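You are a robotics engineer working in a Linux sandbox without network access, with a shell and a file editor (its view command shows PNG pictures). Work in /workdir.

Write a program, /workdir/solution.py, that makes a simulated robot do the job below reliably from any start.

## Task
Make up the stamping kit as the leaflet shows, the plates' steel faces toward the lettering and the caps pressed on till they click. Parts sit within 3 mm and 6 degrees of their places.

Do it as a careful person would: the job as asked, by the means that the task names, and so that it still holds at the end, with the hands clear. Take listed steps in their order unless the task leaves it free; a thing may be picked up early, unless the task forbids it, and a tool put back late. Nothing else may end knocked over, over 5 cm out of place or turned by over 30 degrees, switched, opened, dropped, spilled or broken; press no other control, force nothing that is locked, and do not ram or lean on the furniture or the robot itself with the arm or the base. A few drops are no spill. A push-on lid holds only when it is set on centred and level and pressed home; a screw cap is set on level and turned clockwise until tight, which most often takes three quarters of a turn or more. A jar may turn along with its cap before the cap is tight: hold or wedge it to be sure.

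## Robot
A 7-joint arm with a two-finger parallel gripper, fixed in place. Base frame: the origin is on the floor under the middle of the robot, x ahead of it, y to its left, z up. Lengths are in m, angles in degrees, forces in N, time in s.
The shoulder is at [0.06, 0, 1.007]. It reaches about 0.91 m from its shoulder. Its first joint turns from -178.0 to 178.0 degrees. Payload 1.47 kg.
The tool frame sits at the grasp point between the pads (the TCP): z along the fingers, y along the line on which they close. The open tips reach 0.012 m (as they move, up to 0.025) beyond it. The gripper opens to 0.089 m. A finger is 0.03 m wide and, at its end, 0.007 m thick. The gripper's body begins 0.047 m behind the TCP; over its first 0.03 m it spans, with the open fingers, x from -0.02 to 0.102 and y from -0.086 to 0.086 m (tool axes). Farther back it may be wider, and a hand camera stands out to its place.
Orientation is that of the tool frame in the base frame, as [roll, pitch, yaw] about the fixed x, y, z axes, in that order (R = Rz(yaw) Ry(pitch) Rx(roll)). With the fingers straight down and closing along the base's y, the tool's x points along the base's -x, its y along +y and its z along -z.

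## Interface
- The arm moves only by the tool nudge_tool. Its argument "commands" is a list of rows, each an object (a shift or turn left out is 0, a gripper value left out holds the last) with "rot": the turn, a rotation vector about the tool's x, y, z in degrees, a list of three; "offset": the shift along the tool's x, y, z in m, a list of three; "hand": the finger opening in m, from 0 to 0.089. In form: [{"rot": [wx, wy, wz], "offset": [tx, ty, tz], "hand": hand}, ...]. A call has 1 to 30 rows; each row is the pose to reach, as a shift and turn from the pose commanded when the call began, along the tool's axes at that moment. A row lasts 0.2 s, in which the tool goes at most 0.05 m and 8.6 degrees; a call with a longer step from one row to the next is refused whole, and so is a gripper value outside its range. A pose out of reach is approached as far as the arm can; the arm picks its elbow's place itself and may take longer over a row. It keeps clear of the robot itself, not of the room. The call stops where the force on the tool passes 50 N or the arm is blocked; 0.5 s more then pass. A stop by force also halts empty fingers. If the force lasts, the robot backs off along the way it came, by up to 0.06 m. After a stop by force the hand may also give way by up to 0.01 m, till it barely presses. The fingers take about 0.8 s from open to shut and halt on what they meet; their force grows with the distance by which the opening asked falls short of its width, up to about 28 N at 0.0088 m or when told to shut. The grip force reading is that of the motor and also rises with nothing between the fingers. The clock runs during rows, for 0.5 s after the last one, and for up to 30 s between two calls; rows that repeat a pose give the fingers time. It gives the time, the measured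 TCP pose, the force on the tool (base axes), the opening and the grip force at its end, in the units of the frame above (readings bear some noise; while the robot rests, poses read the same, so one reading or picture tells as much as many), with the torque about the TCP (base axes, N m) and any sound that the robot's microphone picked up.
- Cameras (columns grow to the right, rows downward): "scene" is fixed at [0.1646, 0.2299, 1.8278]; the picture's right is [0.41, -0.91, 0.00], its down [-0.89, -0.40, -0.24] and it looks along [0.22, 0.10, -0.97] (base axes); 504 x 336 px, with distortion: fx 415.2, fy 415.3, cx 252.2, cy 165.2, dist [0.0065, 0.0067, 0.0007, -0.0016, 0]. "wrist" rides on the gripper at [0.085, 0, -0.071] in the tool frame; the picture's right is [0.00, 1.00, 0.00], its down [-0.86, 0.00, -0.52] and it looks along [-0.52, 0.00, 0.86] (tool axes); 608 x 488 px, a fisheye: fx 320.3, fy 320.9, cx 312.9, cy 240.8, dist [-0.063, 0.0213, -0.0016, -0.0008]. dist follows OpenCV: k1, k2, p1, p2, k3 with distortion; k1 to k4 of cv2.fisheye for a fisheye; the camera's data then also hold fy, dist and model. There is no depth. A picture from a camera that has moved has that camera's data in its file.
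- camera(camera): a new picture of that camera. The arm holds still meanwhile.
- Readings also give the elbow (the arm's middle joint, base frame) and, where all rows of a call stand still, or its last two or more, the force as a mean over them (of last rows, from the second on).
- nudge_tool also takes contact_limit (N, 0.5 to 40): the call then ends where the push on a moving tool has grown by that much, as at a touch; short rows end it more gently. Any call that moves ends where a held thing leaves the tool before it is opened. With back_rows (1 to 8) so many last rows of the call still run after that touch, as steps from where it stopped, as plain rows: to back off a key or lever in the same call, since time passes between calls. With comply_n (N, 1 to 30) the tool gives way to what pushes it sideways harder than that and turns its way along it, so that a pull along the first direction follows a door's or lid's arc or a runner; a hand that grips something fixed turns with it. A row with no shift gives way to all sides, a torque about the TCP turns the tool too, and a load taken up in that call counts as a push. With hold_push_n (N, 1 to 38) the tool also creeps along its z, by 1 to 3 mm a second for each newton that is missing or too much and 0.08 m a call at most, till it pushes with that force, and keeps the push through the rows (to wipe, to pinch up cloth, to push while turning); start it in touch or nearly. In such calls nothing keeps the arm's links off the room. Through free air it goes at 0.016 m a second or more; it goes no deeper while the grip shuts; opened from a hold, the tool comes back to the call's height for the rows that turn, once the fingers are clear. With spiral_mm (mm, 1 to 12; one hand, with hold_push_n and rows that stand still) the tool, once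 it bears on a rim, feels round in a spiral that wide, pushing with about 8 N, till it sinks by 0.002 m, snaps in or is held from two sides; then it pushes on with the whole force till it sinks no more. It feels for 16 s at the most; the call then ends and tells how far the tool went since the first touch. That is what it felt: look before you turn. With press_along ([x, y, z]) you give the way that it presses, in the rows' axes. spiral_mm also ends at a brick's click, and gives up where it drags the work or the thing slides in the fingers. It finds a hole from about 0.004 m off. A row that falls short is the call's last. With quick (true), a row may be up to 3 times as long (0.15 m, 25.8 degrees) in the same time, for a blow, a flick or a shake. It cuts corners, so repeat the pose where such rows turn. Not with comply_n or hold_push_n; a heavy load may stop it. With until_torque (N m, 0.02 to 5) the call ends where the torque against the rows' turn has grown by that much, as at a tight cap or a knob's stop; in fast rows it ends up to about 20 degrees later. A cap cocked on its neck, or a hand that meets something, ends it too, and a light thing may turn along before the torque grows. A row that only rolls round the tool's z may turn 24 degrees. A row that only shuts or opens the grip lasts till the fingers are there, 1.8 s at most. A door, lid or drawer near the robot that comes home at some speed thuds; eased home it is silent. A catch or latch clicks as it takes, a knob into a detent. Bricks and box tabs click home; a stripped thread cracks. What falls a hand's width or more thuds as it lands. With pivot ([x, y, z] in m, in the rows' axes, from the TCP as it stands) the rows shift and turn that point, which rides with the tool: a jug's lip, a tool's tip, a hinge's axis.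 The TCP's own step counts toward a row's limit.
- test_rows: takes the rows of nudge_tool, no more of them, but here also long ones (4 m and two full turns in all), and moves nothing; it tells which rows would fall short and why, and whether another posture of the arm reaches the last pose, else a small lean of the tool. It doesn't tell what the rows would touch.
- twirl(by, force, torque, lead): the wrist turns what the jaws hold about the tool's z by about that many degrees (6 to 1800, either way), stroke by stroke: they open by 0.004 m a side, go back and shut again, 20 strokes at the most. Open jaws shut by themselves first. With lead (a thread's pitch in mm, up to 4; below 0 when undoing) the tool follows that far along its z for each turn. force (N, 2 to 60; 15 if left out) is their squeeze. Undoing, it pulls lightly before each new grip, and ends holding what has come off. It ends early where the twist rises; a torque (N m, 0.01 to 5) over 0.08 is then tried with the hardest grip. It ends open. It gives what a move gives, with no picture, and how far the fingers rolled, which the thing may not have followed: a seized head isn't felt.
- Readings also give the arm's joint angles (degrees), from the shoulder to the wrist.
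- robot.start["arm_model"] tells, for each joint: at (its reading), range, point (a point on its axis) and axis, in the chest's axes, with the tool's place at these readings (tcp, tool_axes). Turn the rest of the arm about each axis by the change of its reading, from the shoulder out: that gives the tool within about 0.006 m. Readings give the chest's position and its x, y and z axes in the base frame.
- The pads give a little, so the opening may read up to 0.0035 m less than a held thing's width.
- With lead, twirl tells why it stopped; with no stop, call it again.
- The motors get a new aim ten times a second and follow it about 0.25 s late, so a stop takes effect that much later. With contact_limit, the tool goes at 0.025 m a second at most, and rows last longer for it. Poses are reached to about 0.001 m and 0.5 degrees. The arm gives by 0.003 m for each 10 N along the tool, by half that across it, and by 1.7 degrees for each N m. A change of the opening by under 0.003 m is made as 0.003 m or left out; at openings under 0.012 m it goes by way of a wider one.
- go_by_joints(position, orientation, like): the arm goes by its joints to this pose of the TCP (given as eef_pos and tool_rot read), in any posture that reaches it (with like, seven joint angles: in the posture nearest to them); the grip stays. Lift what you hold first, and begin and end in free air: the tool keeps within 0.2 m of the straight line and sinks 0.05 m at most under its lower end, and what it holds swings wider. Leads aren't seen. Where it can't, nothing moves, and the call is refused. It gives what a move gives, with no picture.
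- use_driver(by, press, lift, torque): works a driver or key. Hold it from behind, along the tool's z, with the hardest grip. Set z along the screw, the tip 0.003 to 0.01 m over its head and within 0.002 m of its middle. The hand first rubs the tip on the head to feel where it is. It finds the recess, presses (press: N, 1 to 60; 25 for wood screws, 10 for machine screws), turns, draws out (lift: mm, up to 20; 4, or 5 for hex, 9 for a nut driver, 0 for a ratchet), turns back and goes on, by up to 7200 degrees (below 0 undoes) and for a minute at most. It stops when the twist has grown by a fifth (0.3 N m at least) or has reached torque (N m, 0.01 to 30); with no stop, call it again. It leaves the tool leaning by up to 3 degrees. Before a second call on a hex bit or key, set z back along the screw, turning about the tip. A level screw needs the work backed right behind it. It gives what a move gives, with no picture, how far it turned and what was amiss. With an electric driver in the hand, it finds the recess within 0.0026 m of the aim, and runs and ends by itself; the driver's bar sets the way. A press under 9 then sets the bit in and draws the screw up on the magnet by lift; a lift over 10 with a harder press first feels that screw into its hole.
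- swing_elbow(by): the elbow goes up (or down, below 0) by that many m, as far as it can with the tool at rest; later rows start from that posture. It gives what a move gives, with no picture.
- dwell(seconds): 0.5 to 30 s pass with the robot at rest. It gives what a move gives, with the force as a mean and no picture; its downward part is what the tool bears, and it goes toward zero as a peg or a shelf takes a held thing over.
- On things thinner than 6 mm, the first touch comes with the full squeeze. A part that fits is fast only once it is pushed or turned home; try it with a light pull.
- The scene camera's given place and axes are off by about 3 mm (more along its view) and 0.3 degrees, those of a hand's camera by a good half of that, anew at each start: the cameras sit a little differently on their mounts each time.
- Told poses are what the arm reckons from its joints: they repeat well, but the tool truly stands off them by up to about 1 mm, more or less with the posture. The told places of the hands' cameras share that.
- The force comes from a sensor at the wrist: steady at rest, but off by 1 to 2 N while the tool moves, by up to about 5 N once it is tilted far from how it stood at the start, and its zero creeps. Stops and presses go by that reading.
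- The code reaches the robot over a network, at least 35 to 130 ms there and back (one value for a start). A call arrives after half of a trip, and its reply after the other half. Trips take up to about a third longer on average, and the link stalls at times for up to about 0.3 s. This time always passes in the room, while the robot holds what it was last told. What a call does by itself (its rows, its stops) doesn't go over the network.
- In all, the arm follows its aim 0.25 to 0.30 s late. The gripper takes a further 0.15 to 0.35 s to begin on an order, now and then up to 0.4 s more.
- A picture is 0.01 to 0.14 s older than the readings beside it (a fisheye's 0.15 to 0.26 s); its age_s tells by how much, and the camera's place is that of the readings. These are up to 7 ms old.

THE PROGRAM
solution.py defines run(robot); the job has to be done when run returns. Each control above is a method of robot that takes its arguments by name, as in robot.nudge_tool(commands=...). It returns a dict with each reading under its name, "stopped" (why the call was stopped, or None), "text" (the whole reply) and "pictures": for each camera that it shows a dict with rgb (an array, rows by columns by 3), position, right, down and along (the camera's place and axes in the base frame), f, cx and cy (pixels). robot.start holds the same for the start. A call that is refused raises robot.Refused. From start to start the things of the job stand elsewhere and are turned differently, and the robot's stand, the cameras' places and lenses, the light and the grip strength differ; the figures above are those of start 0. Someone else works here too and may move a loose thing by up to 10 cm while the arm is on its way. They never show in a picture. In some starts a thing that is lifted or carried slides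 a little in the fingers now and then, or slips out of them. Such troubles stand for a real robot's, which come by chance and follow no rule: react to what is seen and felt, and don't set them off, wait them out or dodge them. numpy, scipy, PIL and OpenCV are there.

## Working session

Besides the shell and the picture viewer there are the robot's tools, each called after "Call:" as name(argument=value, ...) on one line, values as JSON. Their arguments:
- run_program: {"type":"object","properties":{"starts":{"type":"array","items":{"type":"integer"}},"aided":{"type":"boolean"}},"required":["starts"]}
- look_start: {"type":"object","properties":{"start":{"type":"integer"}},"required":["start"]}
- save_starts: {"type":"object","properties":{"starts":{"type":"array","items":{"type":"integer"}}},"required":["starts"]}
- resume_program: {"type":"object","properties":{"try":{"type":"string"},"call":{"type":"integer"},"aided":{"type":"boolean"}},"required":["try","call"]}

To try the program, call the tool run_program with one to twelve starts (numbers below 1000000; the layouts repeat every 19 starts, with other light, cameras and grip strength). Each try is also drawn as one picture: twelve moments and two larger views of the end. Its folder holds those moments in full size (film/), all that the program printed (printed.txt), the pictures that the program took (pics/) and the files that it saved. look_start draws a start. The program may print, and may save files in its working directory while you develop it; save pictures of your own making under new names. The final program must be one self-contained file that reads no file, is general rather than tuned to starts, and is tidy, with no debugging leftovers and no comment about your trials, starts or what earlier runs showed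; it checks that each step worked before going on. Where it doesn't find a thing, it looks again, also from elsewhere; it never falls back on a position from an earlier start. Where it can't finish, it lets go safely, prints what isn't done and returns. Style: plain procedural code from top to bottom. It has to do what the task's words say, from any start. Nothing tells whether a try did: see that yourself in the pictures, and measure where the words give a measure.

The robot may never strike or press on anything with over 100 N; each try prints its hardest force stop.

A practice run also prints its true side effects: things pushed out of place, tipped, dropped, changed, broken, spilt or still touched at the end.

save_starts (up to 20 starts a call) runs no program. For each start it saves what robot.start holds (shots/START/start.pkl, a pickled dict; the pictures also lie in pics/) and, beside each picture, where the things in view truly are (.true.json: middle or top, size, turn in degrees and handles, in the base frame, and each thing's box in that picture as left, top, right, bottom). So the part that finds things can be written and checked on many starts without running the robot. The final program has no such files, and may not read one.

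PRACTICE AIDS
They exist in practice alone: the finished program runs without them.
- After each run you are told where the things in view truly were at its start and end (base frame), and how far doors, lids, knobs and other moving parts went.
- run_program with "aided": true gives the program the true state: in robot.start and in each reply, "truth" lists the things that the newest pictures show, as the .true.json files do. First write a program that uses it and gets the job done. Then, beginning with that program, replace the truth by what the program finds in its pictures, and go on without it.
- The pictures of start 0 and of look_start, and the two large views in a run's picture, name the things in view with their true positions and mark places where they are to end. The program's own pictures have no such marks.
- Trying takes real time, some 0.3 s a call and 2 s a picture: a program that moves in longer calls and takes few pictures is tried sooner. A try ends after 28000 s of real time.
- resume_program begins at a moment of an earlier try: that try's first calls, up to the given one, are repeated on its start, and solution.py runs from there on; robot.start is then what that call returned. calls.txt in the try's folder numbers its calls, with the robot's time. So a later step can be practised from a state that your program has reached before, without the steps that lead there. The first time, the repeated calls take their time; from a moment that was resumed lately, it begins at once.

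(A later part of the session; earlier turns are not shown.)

View /tmp/g0.png

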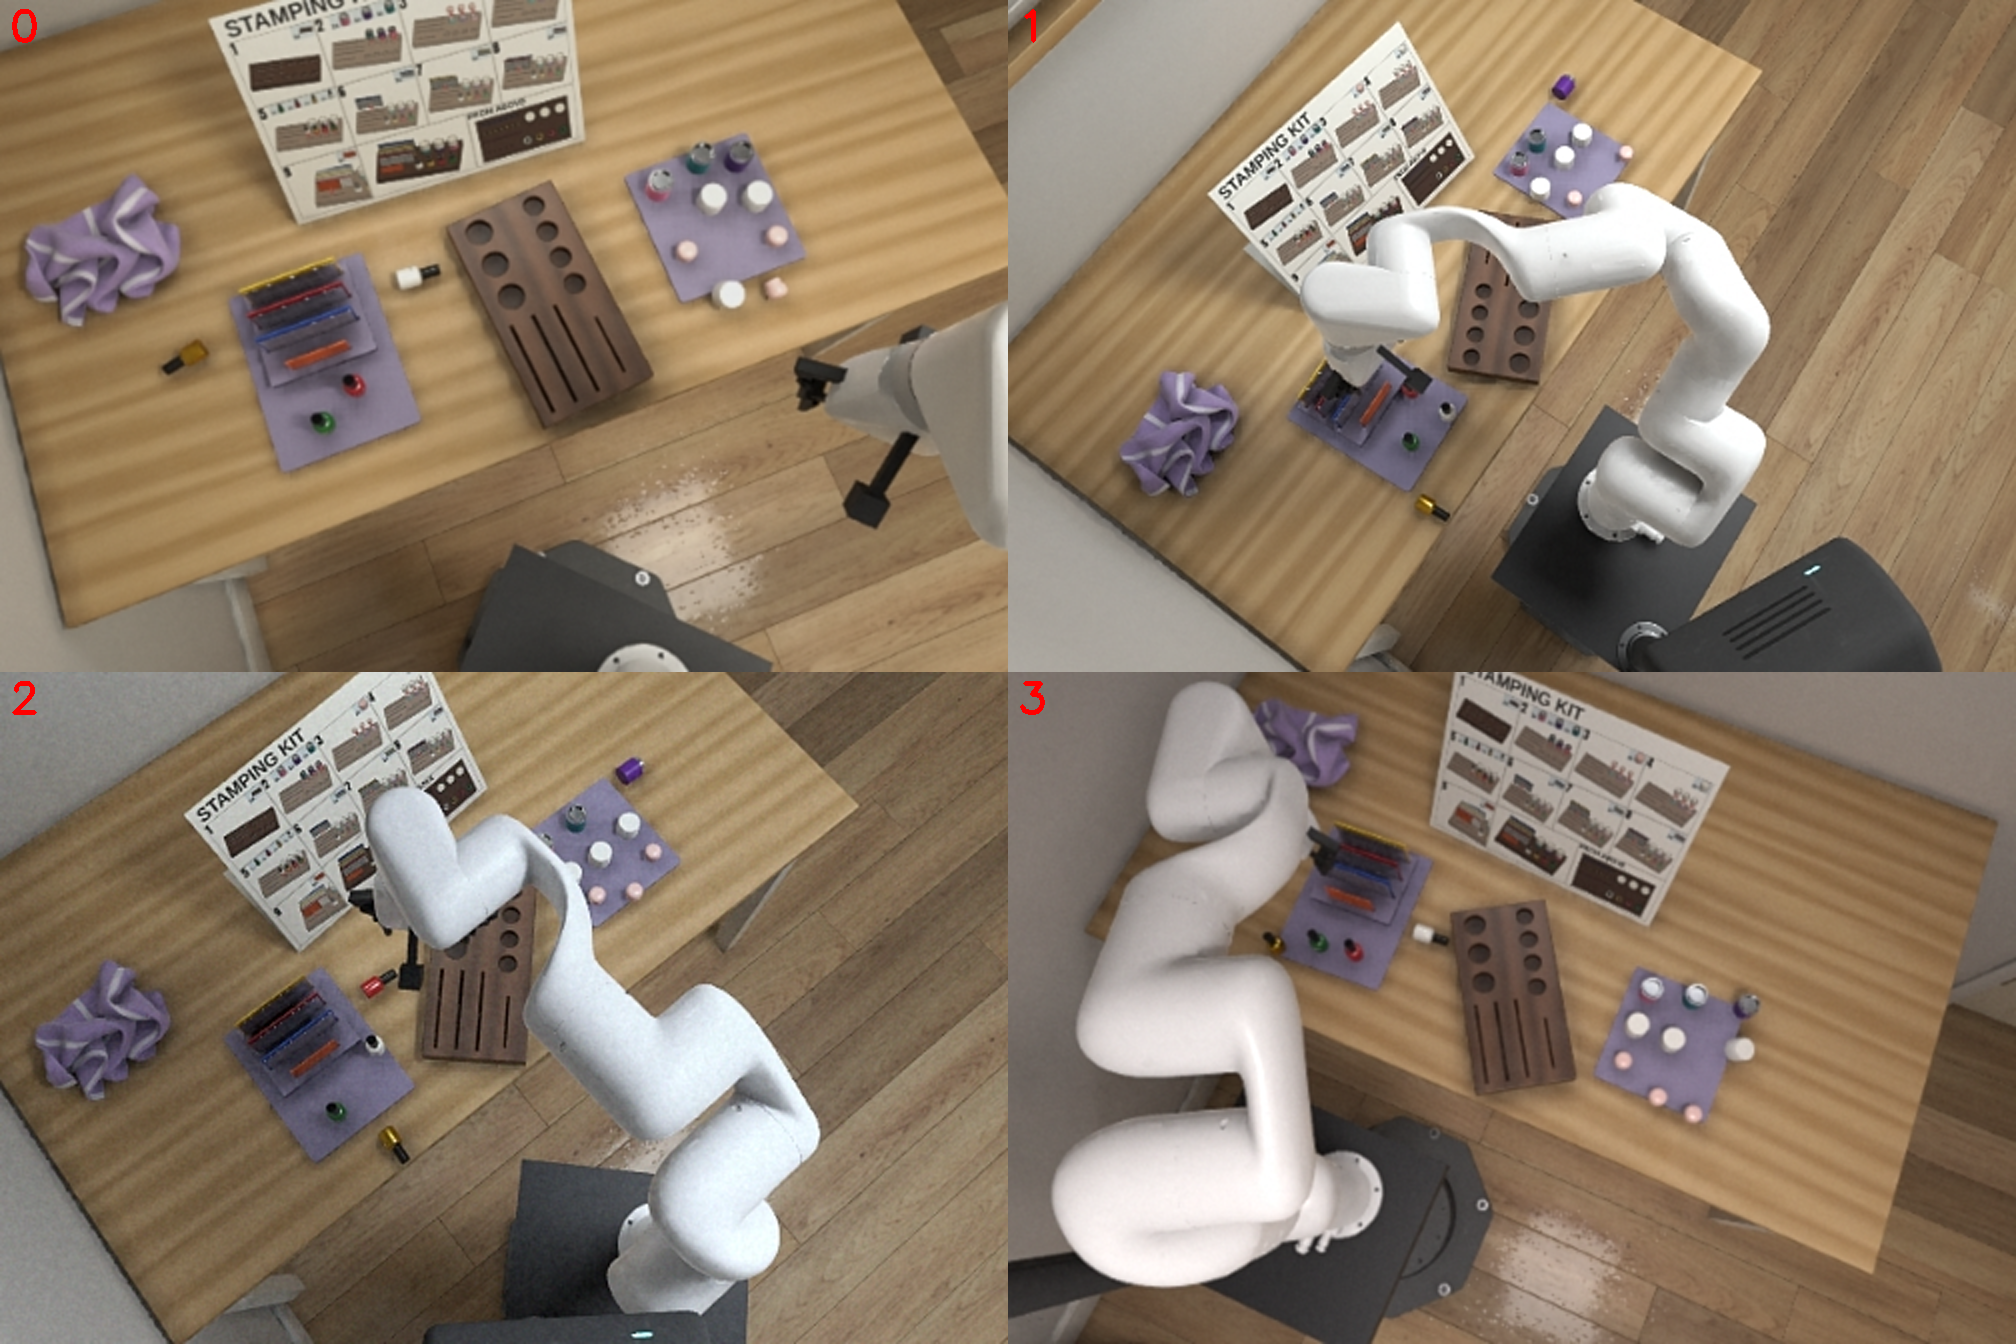

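View /tmp/g1.png

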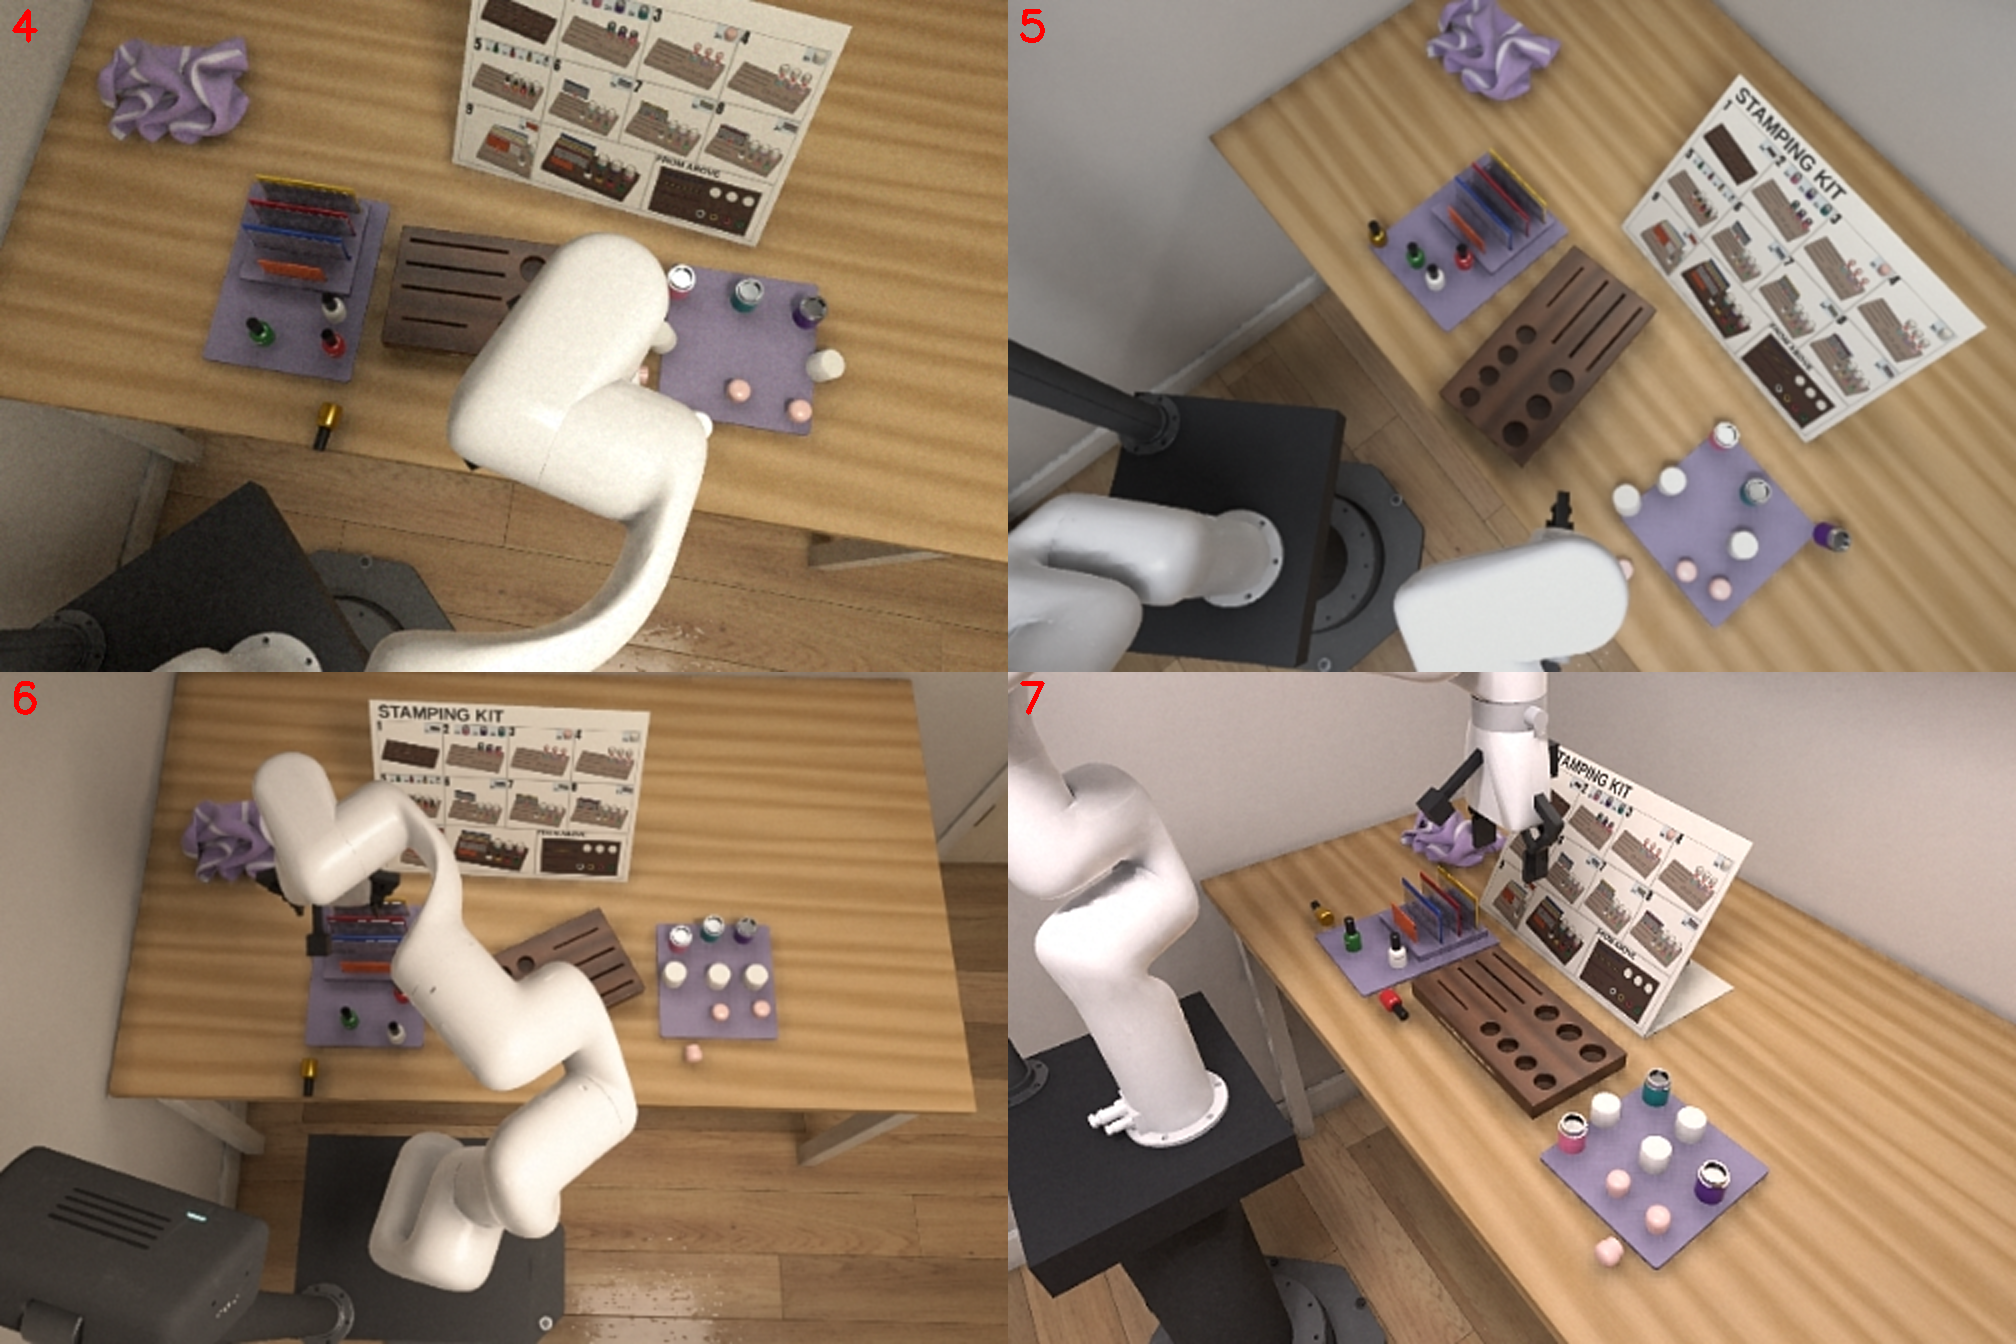

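View /tmp/g2.png

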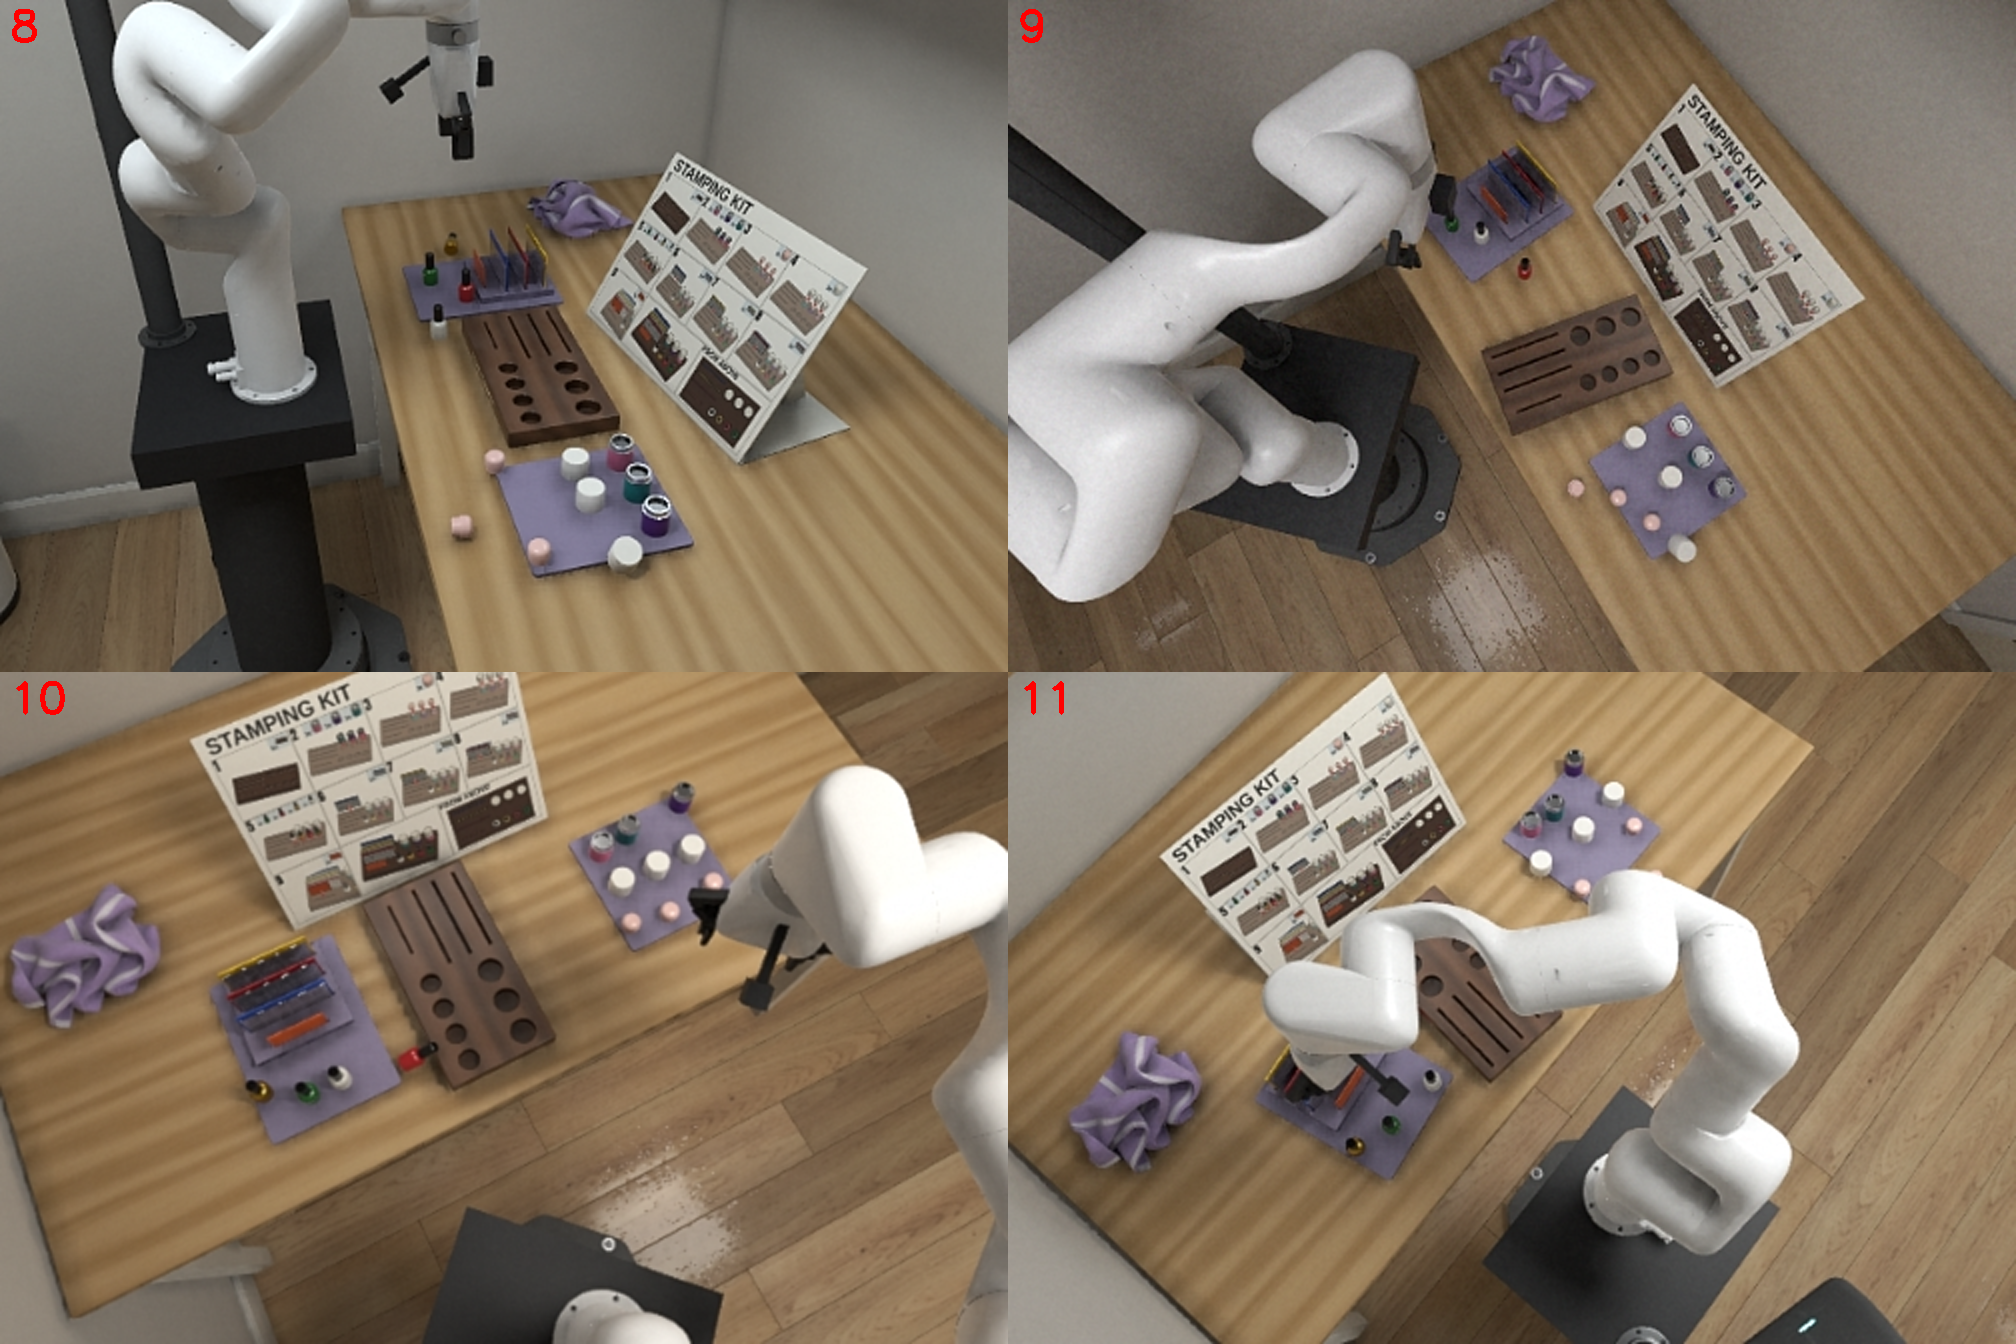

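View /tmp/g3.png

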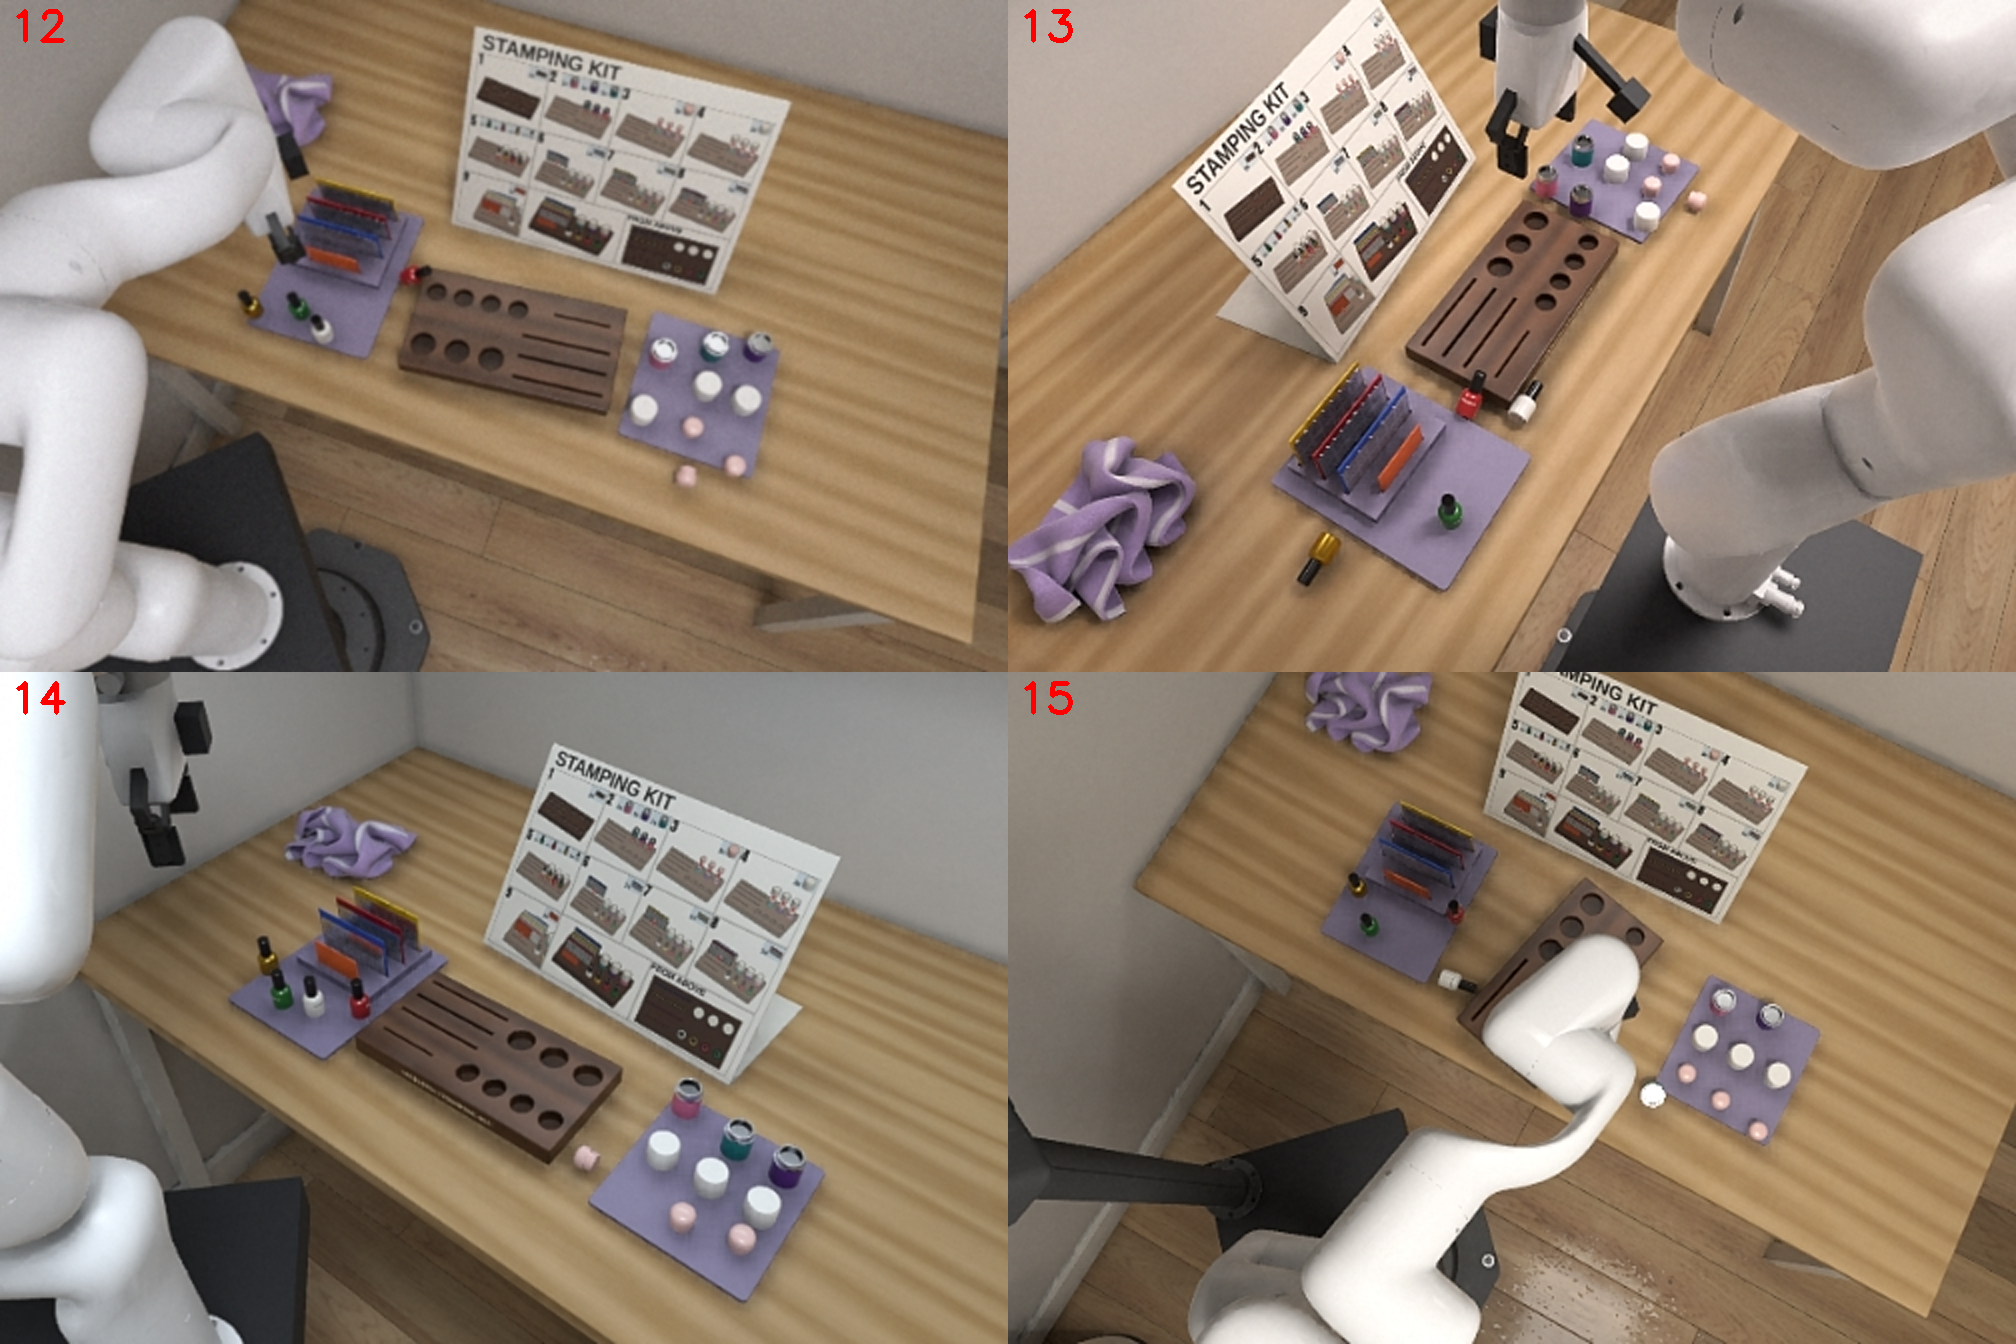

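View /tmp/g4.png

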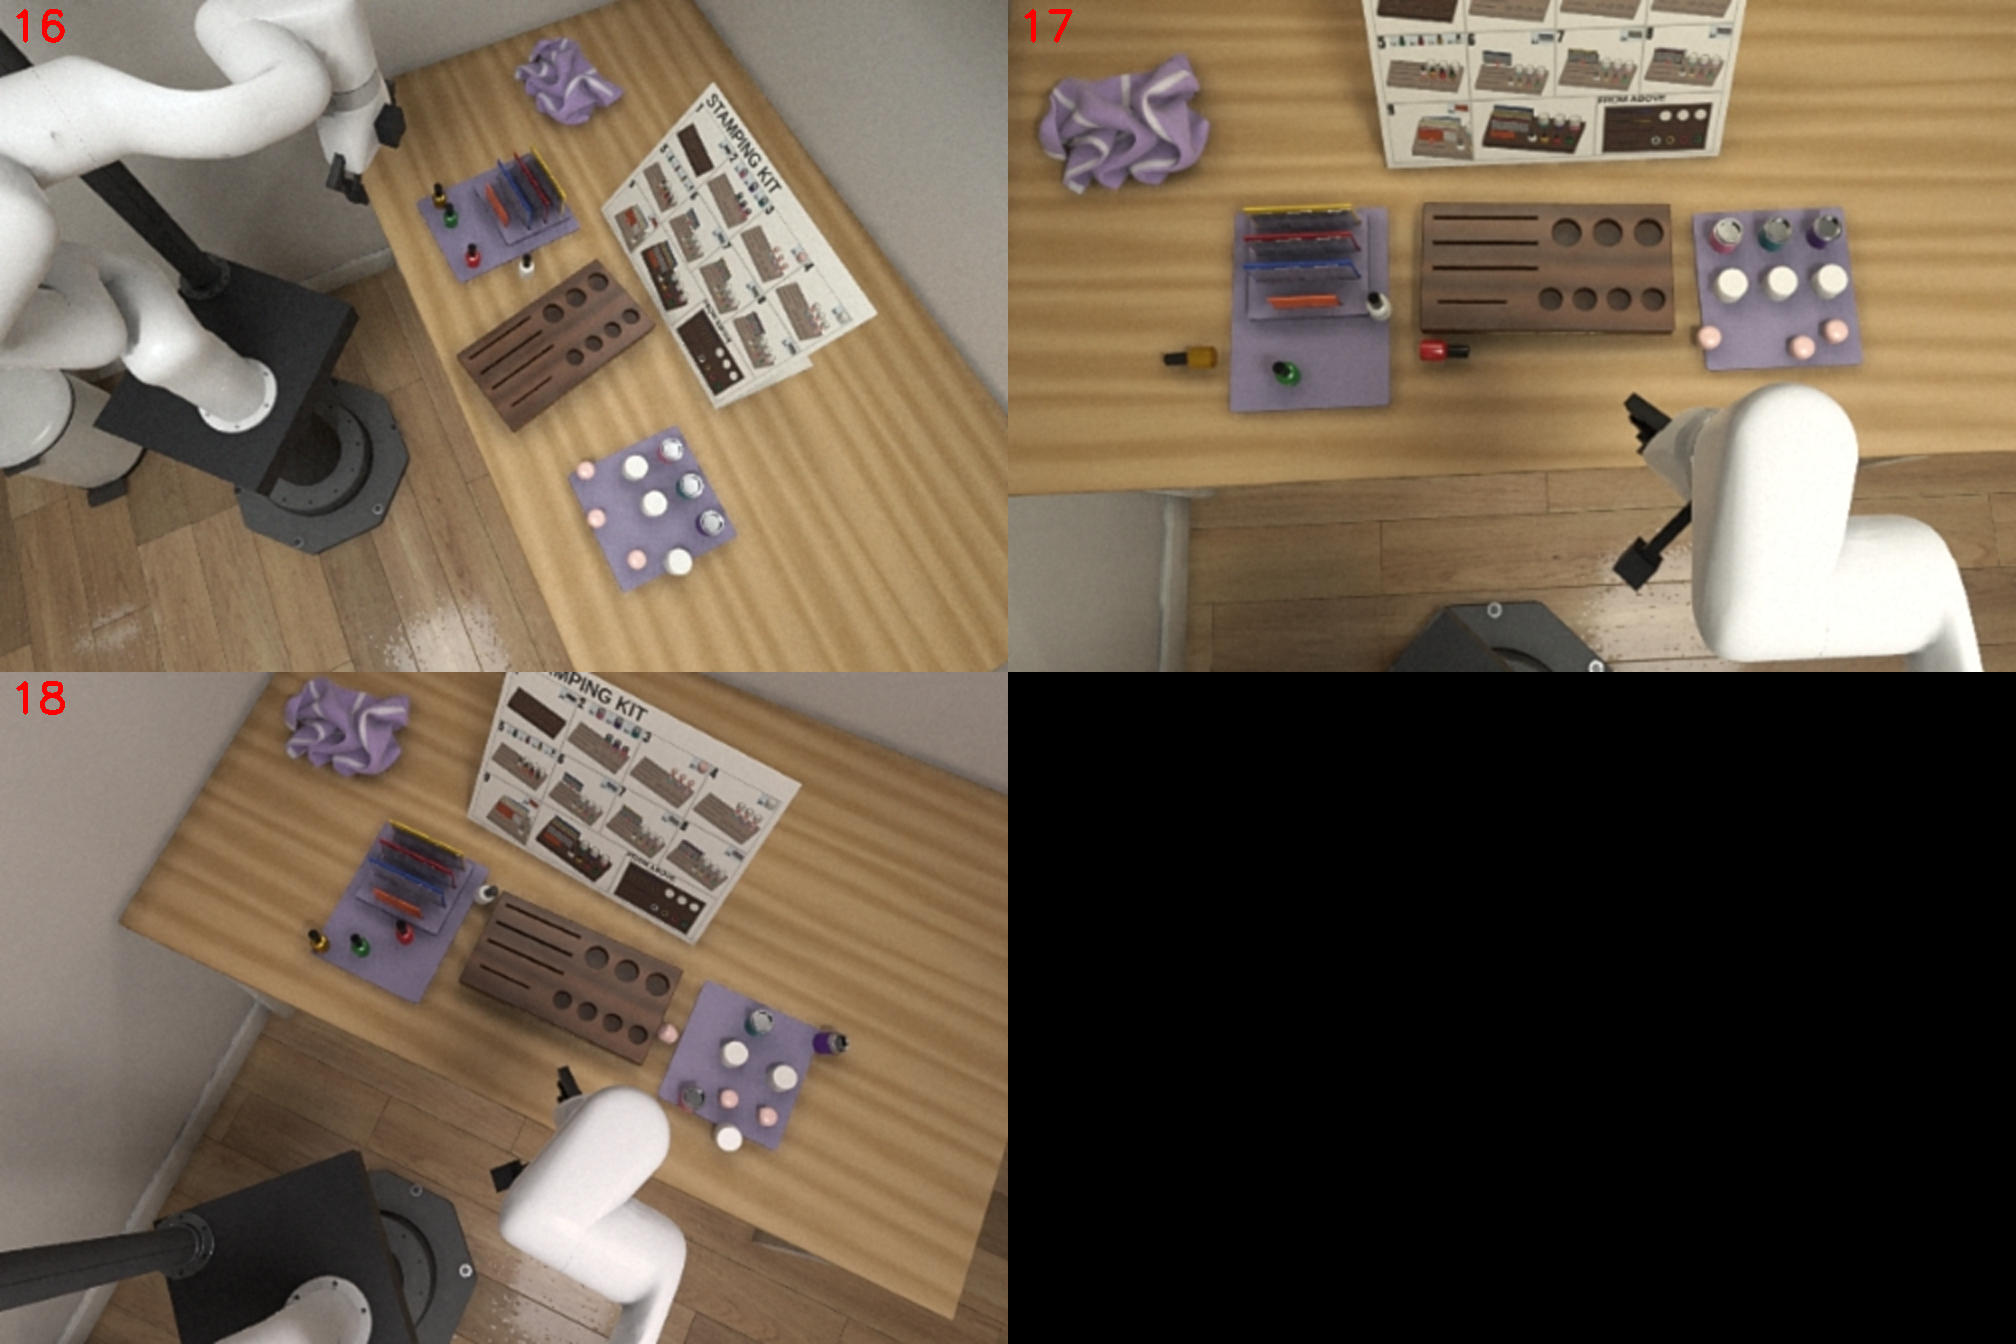

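```bash
cd /workdir; mkdir -p dev; cat > dev/tab.py <<'E'
import json,pickle,numpy as np
for s in range(19):
    T={}
    for c in ('scene','wrist'):
        for t in json.load(open(f'shots/{s}/pics/000_{c}.true.json'))['things']:
            T[(t['name'],tuple(t['centre']))]=t
    st=pickle.load(open(f'shots/{s}/start.pkl','rb'))
    print('==',s,'eef',st['eef_pos'],st['tool_rot'],'chest',st['chest position'],'n',len(T), 'wf %.0f'%st['pictures']['wrist']['f'], st['pictures']['wrist']['model'])
    for (n,c),t in sorted(T.items()):
        if t['tilt']>2 or n in('stamping caddy','red backed plate') :
            print('   ',n,c,'r=%.2f'%np.hypot(c[0]-.06,c[1]),t['yaw'],t['tilt'],t['foot_top_z'])
    print('    rmax %.2f rmin %.2f'%(max(np.hypot(c[0]-.06,c[1]) for n,c in T),min(np.hypot(c[0]-.06,c[1]) for n,c in T)))
E
python3 dev/tab.py
```

```text
== 0 eef [0.3978, -0.0247, 1.0613] [180.0, -0.1, 179.9] chest [0.0, 0.0, 1.0069] n 16 wf 320 fisheye
    gold mini polish (0.201, 0.709, 0.754) r=0.72 59.0 90 [0.734, 0.773]
    red backed plate (0.322, 0.591, 0.785) r=0.65 -45.0 0 [0.748, 0.822]
    silicone head (0.61, 0.029, 0.753) r=0.55 -41.0 90 [0.736, 0.77]
    stamper cap (0.575, 0.086, 0.759) r=0.52 32.0 18 [0.739, 0.779]
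    stamping caddy (0.467, 0.304, 0.755) r=0.51 50.0 0 [0.74, 0.77]
    white mini polish (0.432, 0.477, 0.754) r=0.60 -140.0 90 [0.735, 0.772]
    rmax 0.72 rmin 0.51
== 1 eef [0.4573, 0.0726, 1.0055] [180.0, 0.0, 180.0] chest [0.0001, 0.0, 1.0069] n 16 wf 320 fisheye
    gold mini polish (0.301, 0.181, 0.753) r=0.30 -86.0 90 [0.736, 0.77]
    purple stamper barrel (0.569, -0.615, 0.757) r=0.80 0.0 90 [0.737, 0.777]
    red backed plate (0.547, 0.101, 0.785) r=0.50 -86.0 0 [0.748, 0.822]
    silicone head (0.333, -0.482, 0.753) r=0.55 169.0 180 [0.74, 0.765]
    stamping caddy (0.413, -0.195, 0.755) r=0.40 115.0 0 [0.74, 0.77]
    rmax 0.80 rmin 0.30
== 2 eef [0.394, 0.3607, 1.0856] [180.0, 0.0, 179.9] chest [-0.0001, -0.0001, 1.0069] n 16 wf 320 fisheye
    gold mini polish (0.16, 0.407, 0.753) r=0.42 132.0 90 [0.736, 0.77]
    purple stamper barrel (0.827, 0.101, 0.757) r=0.77 44.0 90 [0.737, 0.777]
    red backed plate (0.322, 0.591, 0.785) r=0.65 -45.0 0 [0.748, 0.822]
    red mini polish (0.412, 0.468, 0.753) r=0.59 41.0 90 [0.734, 0.772]
    stamping caddy (0.453, 0.312, 0.755) r=0.50 3.0 0 [0.74, 0.77]
    rmax 0.77 rmin 0.42
== 3 eef [0.4564, 0.2052, 0.9986] [-180.0, 0.1, 180.0] chest [-0.0001, -0.0001, 1.007] n 16 wf 320 fisheye
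    red backed plate (0.555, 0.196, 0.785) r=0.53 -87.0 0 [0.748, 0.822]
    stamping caddy (0.449, -0.115, 0.755) r=0.41 32.0 0 [0.74, 0.77]
    white mini polish (0.489, 0.047, 0.753) r=0.43 3.0 90 [0.734, 0.772]
    rmax 0.70 rmin 0.38
== 4 eef [0.4711, 0.0216, 1.057] [180.0, 0.0, 180.0] chest [0.0002, -0.0002, 1.0071] n 16 wf 320 fisheye
    gold mini polish (0.271, 0.214, 0.753) r=0.30 130.0 90 [0.734, 0.772]
    red backed plate (0.393, 0.45, 0.785) r=0.56 -45.0 0 [0.748, 0.822]
    silicone head (0.62, 0.046, 0.753) r=0.56 -132.0 90 [0.736, 0.77]
    stamper cap (0.672, 0.067, 0.76) r=0.62 64.0 24 [0.738, 0.783]
    stamping caddy (0.549, 0.215, 0.755) r=0.53 -44.0 0 [0.74, 0.77]
    rmax 0.78 rmin 0.30
== 5 eef [0.4791, 0.0051, 1.0357] [-179.9, 0.0, 179.9] chest [0.0001, 0.0001, 1.007] n 16 wf 320 fisheye
    purple stamper barrel (0.862, 0.1, 0.764) r=0.81 -32.0 20 [0.738, 0.79]
    red backed plate (0.368, 0.548, 0.785) r=0.63 -43.0 0 [0.748, 0.822]
    silicone head (0.584, 0.033, 0.753) r=0.53 -130.0 180 [0.74, 0.765]
    stamping caddy (0.462, 0.325, 0.755) r=0.52 -126.0 0 [0.74, 0.77]
    rmax 0.81 rmin 0.48
== 6 eef [0.3923, 0.1267, 1.0978] [-180.0, 0.0, -180.0] chest [0.0, 0.0001, 1.0071] n 16 wf 320 fisheye
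    gold mini polish (0.249, 0.221, 0.754) r=0.29 -88.0 90 [0.735, 0.772]
    red backed plate (0.496, 0.14, 0.785) r=0.46 -90.0 0 [0.748, 0.822]
    silicone head (0.301, -0.386, 0.754) r=0.46 -81.0 90 [0.737, 0.77]
    stamping caddy (0.407, -0.14, 0.755) r=0.37 117.0 0 [0.74, 0.77]
    rmax 0.66 rmin 0.28
== 7 eef [0.4736, -0.1597, 1.0449] [180.0, 0.0, -180.0] chest [-0.0001, 0.0, 1.0069] n 16 wf 320 fisheye
    gold mini polish (0.398, 0.287, 0.754) r=0.44 177.0 90 [0.737, 0.77]
    red backed plate (0.548, 0.136, 0.785) r=0.51 -93.0 0 [0.748, 0.822]
    red mini polish (0.378, -0.006, 0.753) r=0.32 -2.0 90 [0.736, 0.77]
    silicone head (0.361, -0.488, 0.753) r=0.57 93.0 90 [0.736, 0.77]
    stamping caddy (0.494, -0.14, 0.755) r=0.46 -91.0 0 [0.74, 0.77]
    rmax 0.67 rmin 0.32
== 8 eef [0.3735, 0.1183, 1.0476] [180.0, 0.1, 180.0] chest [0.0001, -0.0, 1.0069] n 16 wf 320 fisheye
    gold mini polish (0.405, 0.349, 0.754) r=0.49 -16.0 90 [0.74, 0.767]
    red backed plate (0.491, 0.194, 0.785) r=0.47 -90.0 0 [0.748, 0.822]
    silicone head (0.266, -0.384, 0.754) r=0.44 -100.0 90 [0.737, 0.77]
    stamping caddy (0.44, -0.095, 0.755) r=0.39 -90.0 0 [0.74, 0.77]
    rmax 0.62 rmin 0.27
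== 9 eef [0.1971, 0.3052, 1.0888] [-180.0, 0.0, -180.0] chest [-0.0, 0.0001, 1.007] n 16 wf 320 fisheye
    red backed plate (0.277, 0.58, 0.785) r=0.62 -39.0 0 [0.748, 0.822]
    silicone head (0.495, 0.052, 0.753) r=0.44 35.0 180 [0.74, 0.765]
    stamping caddy (0.45, 0.264, 0.755) r=0.47 34.0 0 [0.74, 0.77]
    rmax 0.68 rmin 0.44
== 10 eef [0.5178, -0.0054, 0.9971] [179.9, 0.0, -180.0] chest [0.0001, 0.0001, 1.007] n 16 wf 320 fisheye
    red backed plate (0.358, 0.556, 0.785) r=0.63 -45.0 0 [0.748, 0.822]
    red mini polish (0.331, 0.341, 0.766) r=0.44 70.0 56 [0.734, 0.798]
    stamping caddy (0.464, 0.334, 0.755) r=0.52 -135.0 0 [0.74, 0.77]
    rmax 0.78 rmin 0.44
== 11 eef [0.4445, 0.1274, 1.0052] [180.0, -0.1, -180.0] chest [0.0, -0.0001, 1.0071] n 16 wf 320 fisheye
    red backed plate (0.549, 0.152, 0.785) r=0.51 -80.0 0 [0.748, 0.822]
    red mini polish (0.497, 0.007, 0.754) r=0.44 -122.0 90 [0.735, 0.772]
    silicone head (0.333, -0.438, 0.753) r=0.52 4.0 180 [0.74, 0.765]
    stamping caddy (0.465, -0.096, 0.755) r=0.42 -7.0 0 [0.74, 0.77]
    rmax 0.73 rmin 0.34
== 12 eef [0.309, 0.3487, 0.9956] [-180.0, 0.0, -180.0] chest [0.0001, 0.0, 1.0071] n 16 wf 320 fisheye
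    red backed plate (0.398, 0.453, 0.785) r=0.57 -43.0 0 [0.748, 0.822]
    red mini polish (0.456, 0.334, 0.769) r=0.52 -19.0 43 [0.737, 0.802]
    silicone head (0.665, -0.098, 0.753) r=0.61 141.0 90 [0.736, 0.77]
    stamping caddy (0.542, 0.182, 0.755) r=0.52 141.0 0 [0.74, 0.77]
    rmax 0.79 rmin 0.39
== 13 eef [0.4085, -0.1769, 1.0732] [-180.0, 0.0, -180.0] chest [-0.0, 0.0001, 1.0071] n 16 wf 320 fisheye
    gold mini polish (0.444, 0.23, 0.754) r=0.45 -176.0 90 [0.736, 0.771]
    red backed plate (0.496, 0.09, 0.785) r=0.45 -90.0 0 [0.748, 0.822]
    red mini polish (0.406, -0.031, 0.769) r=0.35 -170.0 45 [0.736, 0.801]
    silicone head (0.301, -0.491, 0.753) r=0.55 -88.0 90 [0.736, 0.77]
    stamping caddy (0.44, -0.195, 0.755) r=0.43 -90.0 0 [0.74, 0.77]
    white mini polish (0.347, -0.064, 0.753) r=0.29 1.0 90 [0.736, 0.77]
    rmax 0.65 rmin 0.29
== 14 eef [0.0885, 0.3965, 1.0908] [180.0, 0.0, -180.0] chest [-0.0002, -0.0, 1.007] n 16 wf 320 fisheye
    red backed plate (0.252, 0.591, 0.785) r=0.62 -45.0 0 [0.748, 0.822]
    silicone head (0.484, 0.188, 0.753) r=0.46 47.0 90 [0.736, 0.77]
    stamping caddy (0.39, 0.355, 0.755) r=0.48 -45.0 0 [0.74, 0.77]
    rmax 0.65 rmin 0.46
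== 15 eef [0.4191, 0.1967, 1.0483] [180.0, 0.0, -180.0] chest [0.0, -0.0002, 1.0069] n 16 wf 320 fisheye
    red backed plate (0.315, 0.592, 0.785) r=0.64 -44.0 0 [0.748, 0.822]
    stamping caddy (0.455, 0.332, 0.755) r=0.52 32.0 0 [0.74, 0.77]
    teal stamper barrel (0.534, 0.125, 0.764) r=0.49 -140.0 20 [0.739, 0.789]
    white mini polish (0.302, 0.374, 0.753) r=0.45 -127.0 90 [0.736, 0.77]
    rmax 0.71 rmin 0.45
== 16 eef [0.2277, 0.3021, 1.0627] [180.0, 0.0, 180.0] chest [0.0001, 0.0001, 1.007] n 16 wf 320 fisheye
    red backed plate (0.382, 0.524, 0.785) r=0.62 -42.0 0 [0.748, 0.822]
    stamping caddy (0.524, 0.271, 0.755) r=0.54 57.0 0 [0.74, 0.77]
    rmax 0.78 rmin 0.46
== 17 eef [0.4152, 0.1323, 1.0441] [-180.0, -0.1, -180.0] chest [0.0, 0.0002, 1.0069] n 16 wf 320 fisheye
    gold mini polish (0.169, 0.639, 0.753) r=0.65 -134.0 90 [0.734, 0.772]
    red backed plate (0.358, 0.626, 0.785) r=0.69 -45.0 0 [0.748, 0.822]
    red mini polish (0.381, 0.42, 0.753) r=0.53 40.0 90 [0.736, 0.77]
    stamping caddy (0.539, 0.399, 0.755) r=0.62 -48.0 0 [0.74, 0.77]
    rmax 0.76 rmin 0.53
== 18 eef [0.4545, 0.1018, 1.0029] [-180.0, 0.0, 180.0] chest [0.0, -0.0001, 1.007] n 16 wf 320 fisheye
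    purple stamper barrel (0.882, 0.122, 0.765) r=0.83 -108.0 23 [0.737, 0.792]
    red backed plate (0.391, 0.591, 0.785) r=0.68 -46.0 0 [0.748, 0.822]
    silicone head (0.661, 0.22, 0.756) r=0.64 155.0 57 [0.735, 0.776]
    stamper cap (0.684, 0.048, 0.759) r=0.63 -123.0 18 [0.739, 0.779]
    stamping caddy (0.555, 0.35, 0.755) r=0.61 -45.0 0 [0.74, 0.77]
    white mini polish (0.479, 0.517, 0.771) r=0.67 -125.0 25 [0.738, 0.804]
    rmax 0.83 rmin 0.54
```

Call:
look_start(start=14)

```text
time_s: 0.0
eef_pos: [0.0885, 0.3965, 1.0908]
tool_rot: [180.0, 0.0, -180.0]
ft_force: [0.0, 0.0, 0.0]
ft_torque: [0.0, 0.0, 0.0]
finger_gap: 0.0888
finger_force: 0.0
joint angles: [85.7, -15.6, 0.2, 112.7, 0.0, 82.8, -94.2]
elbow: [0.058, -0.0282, 1.303]
chest position: [-0.0002, -0.0, 1.007]
chest axes: [[1.0, 0.0, 0.0], [0.0, 1.0, 0.0], [0.0, 0.0, 1.0]]
pictures: runs/002_start14/pics/000_scene.png, runs/002_start14/pics/000_wrist.png
```

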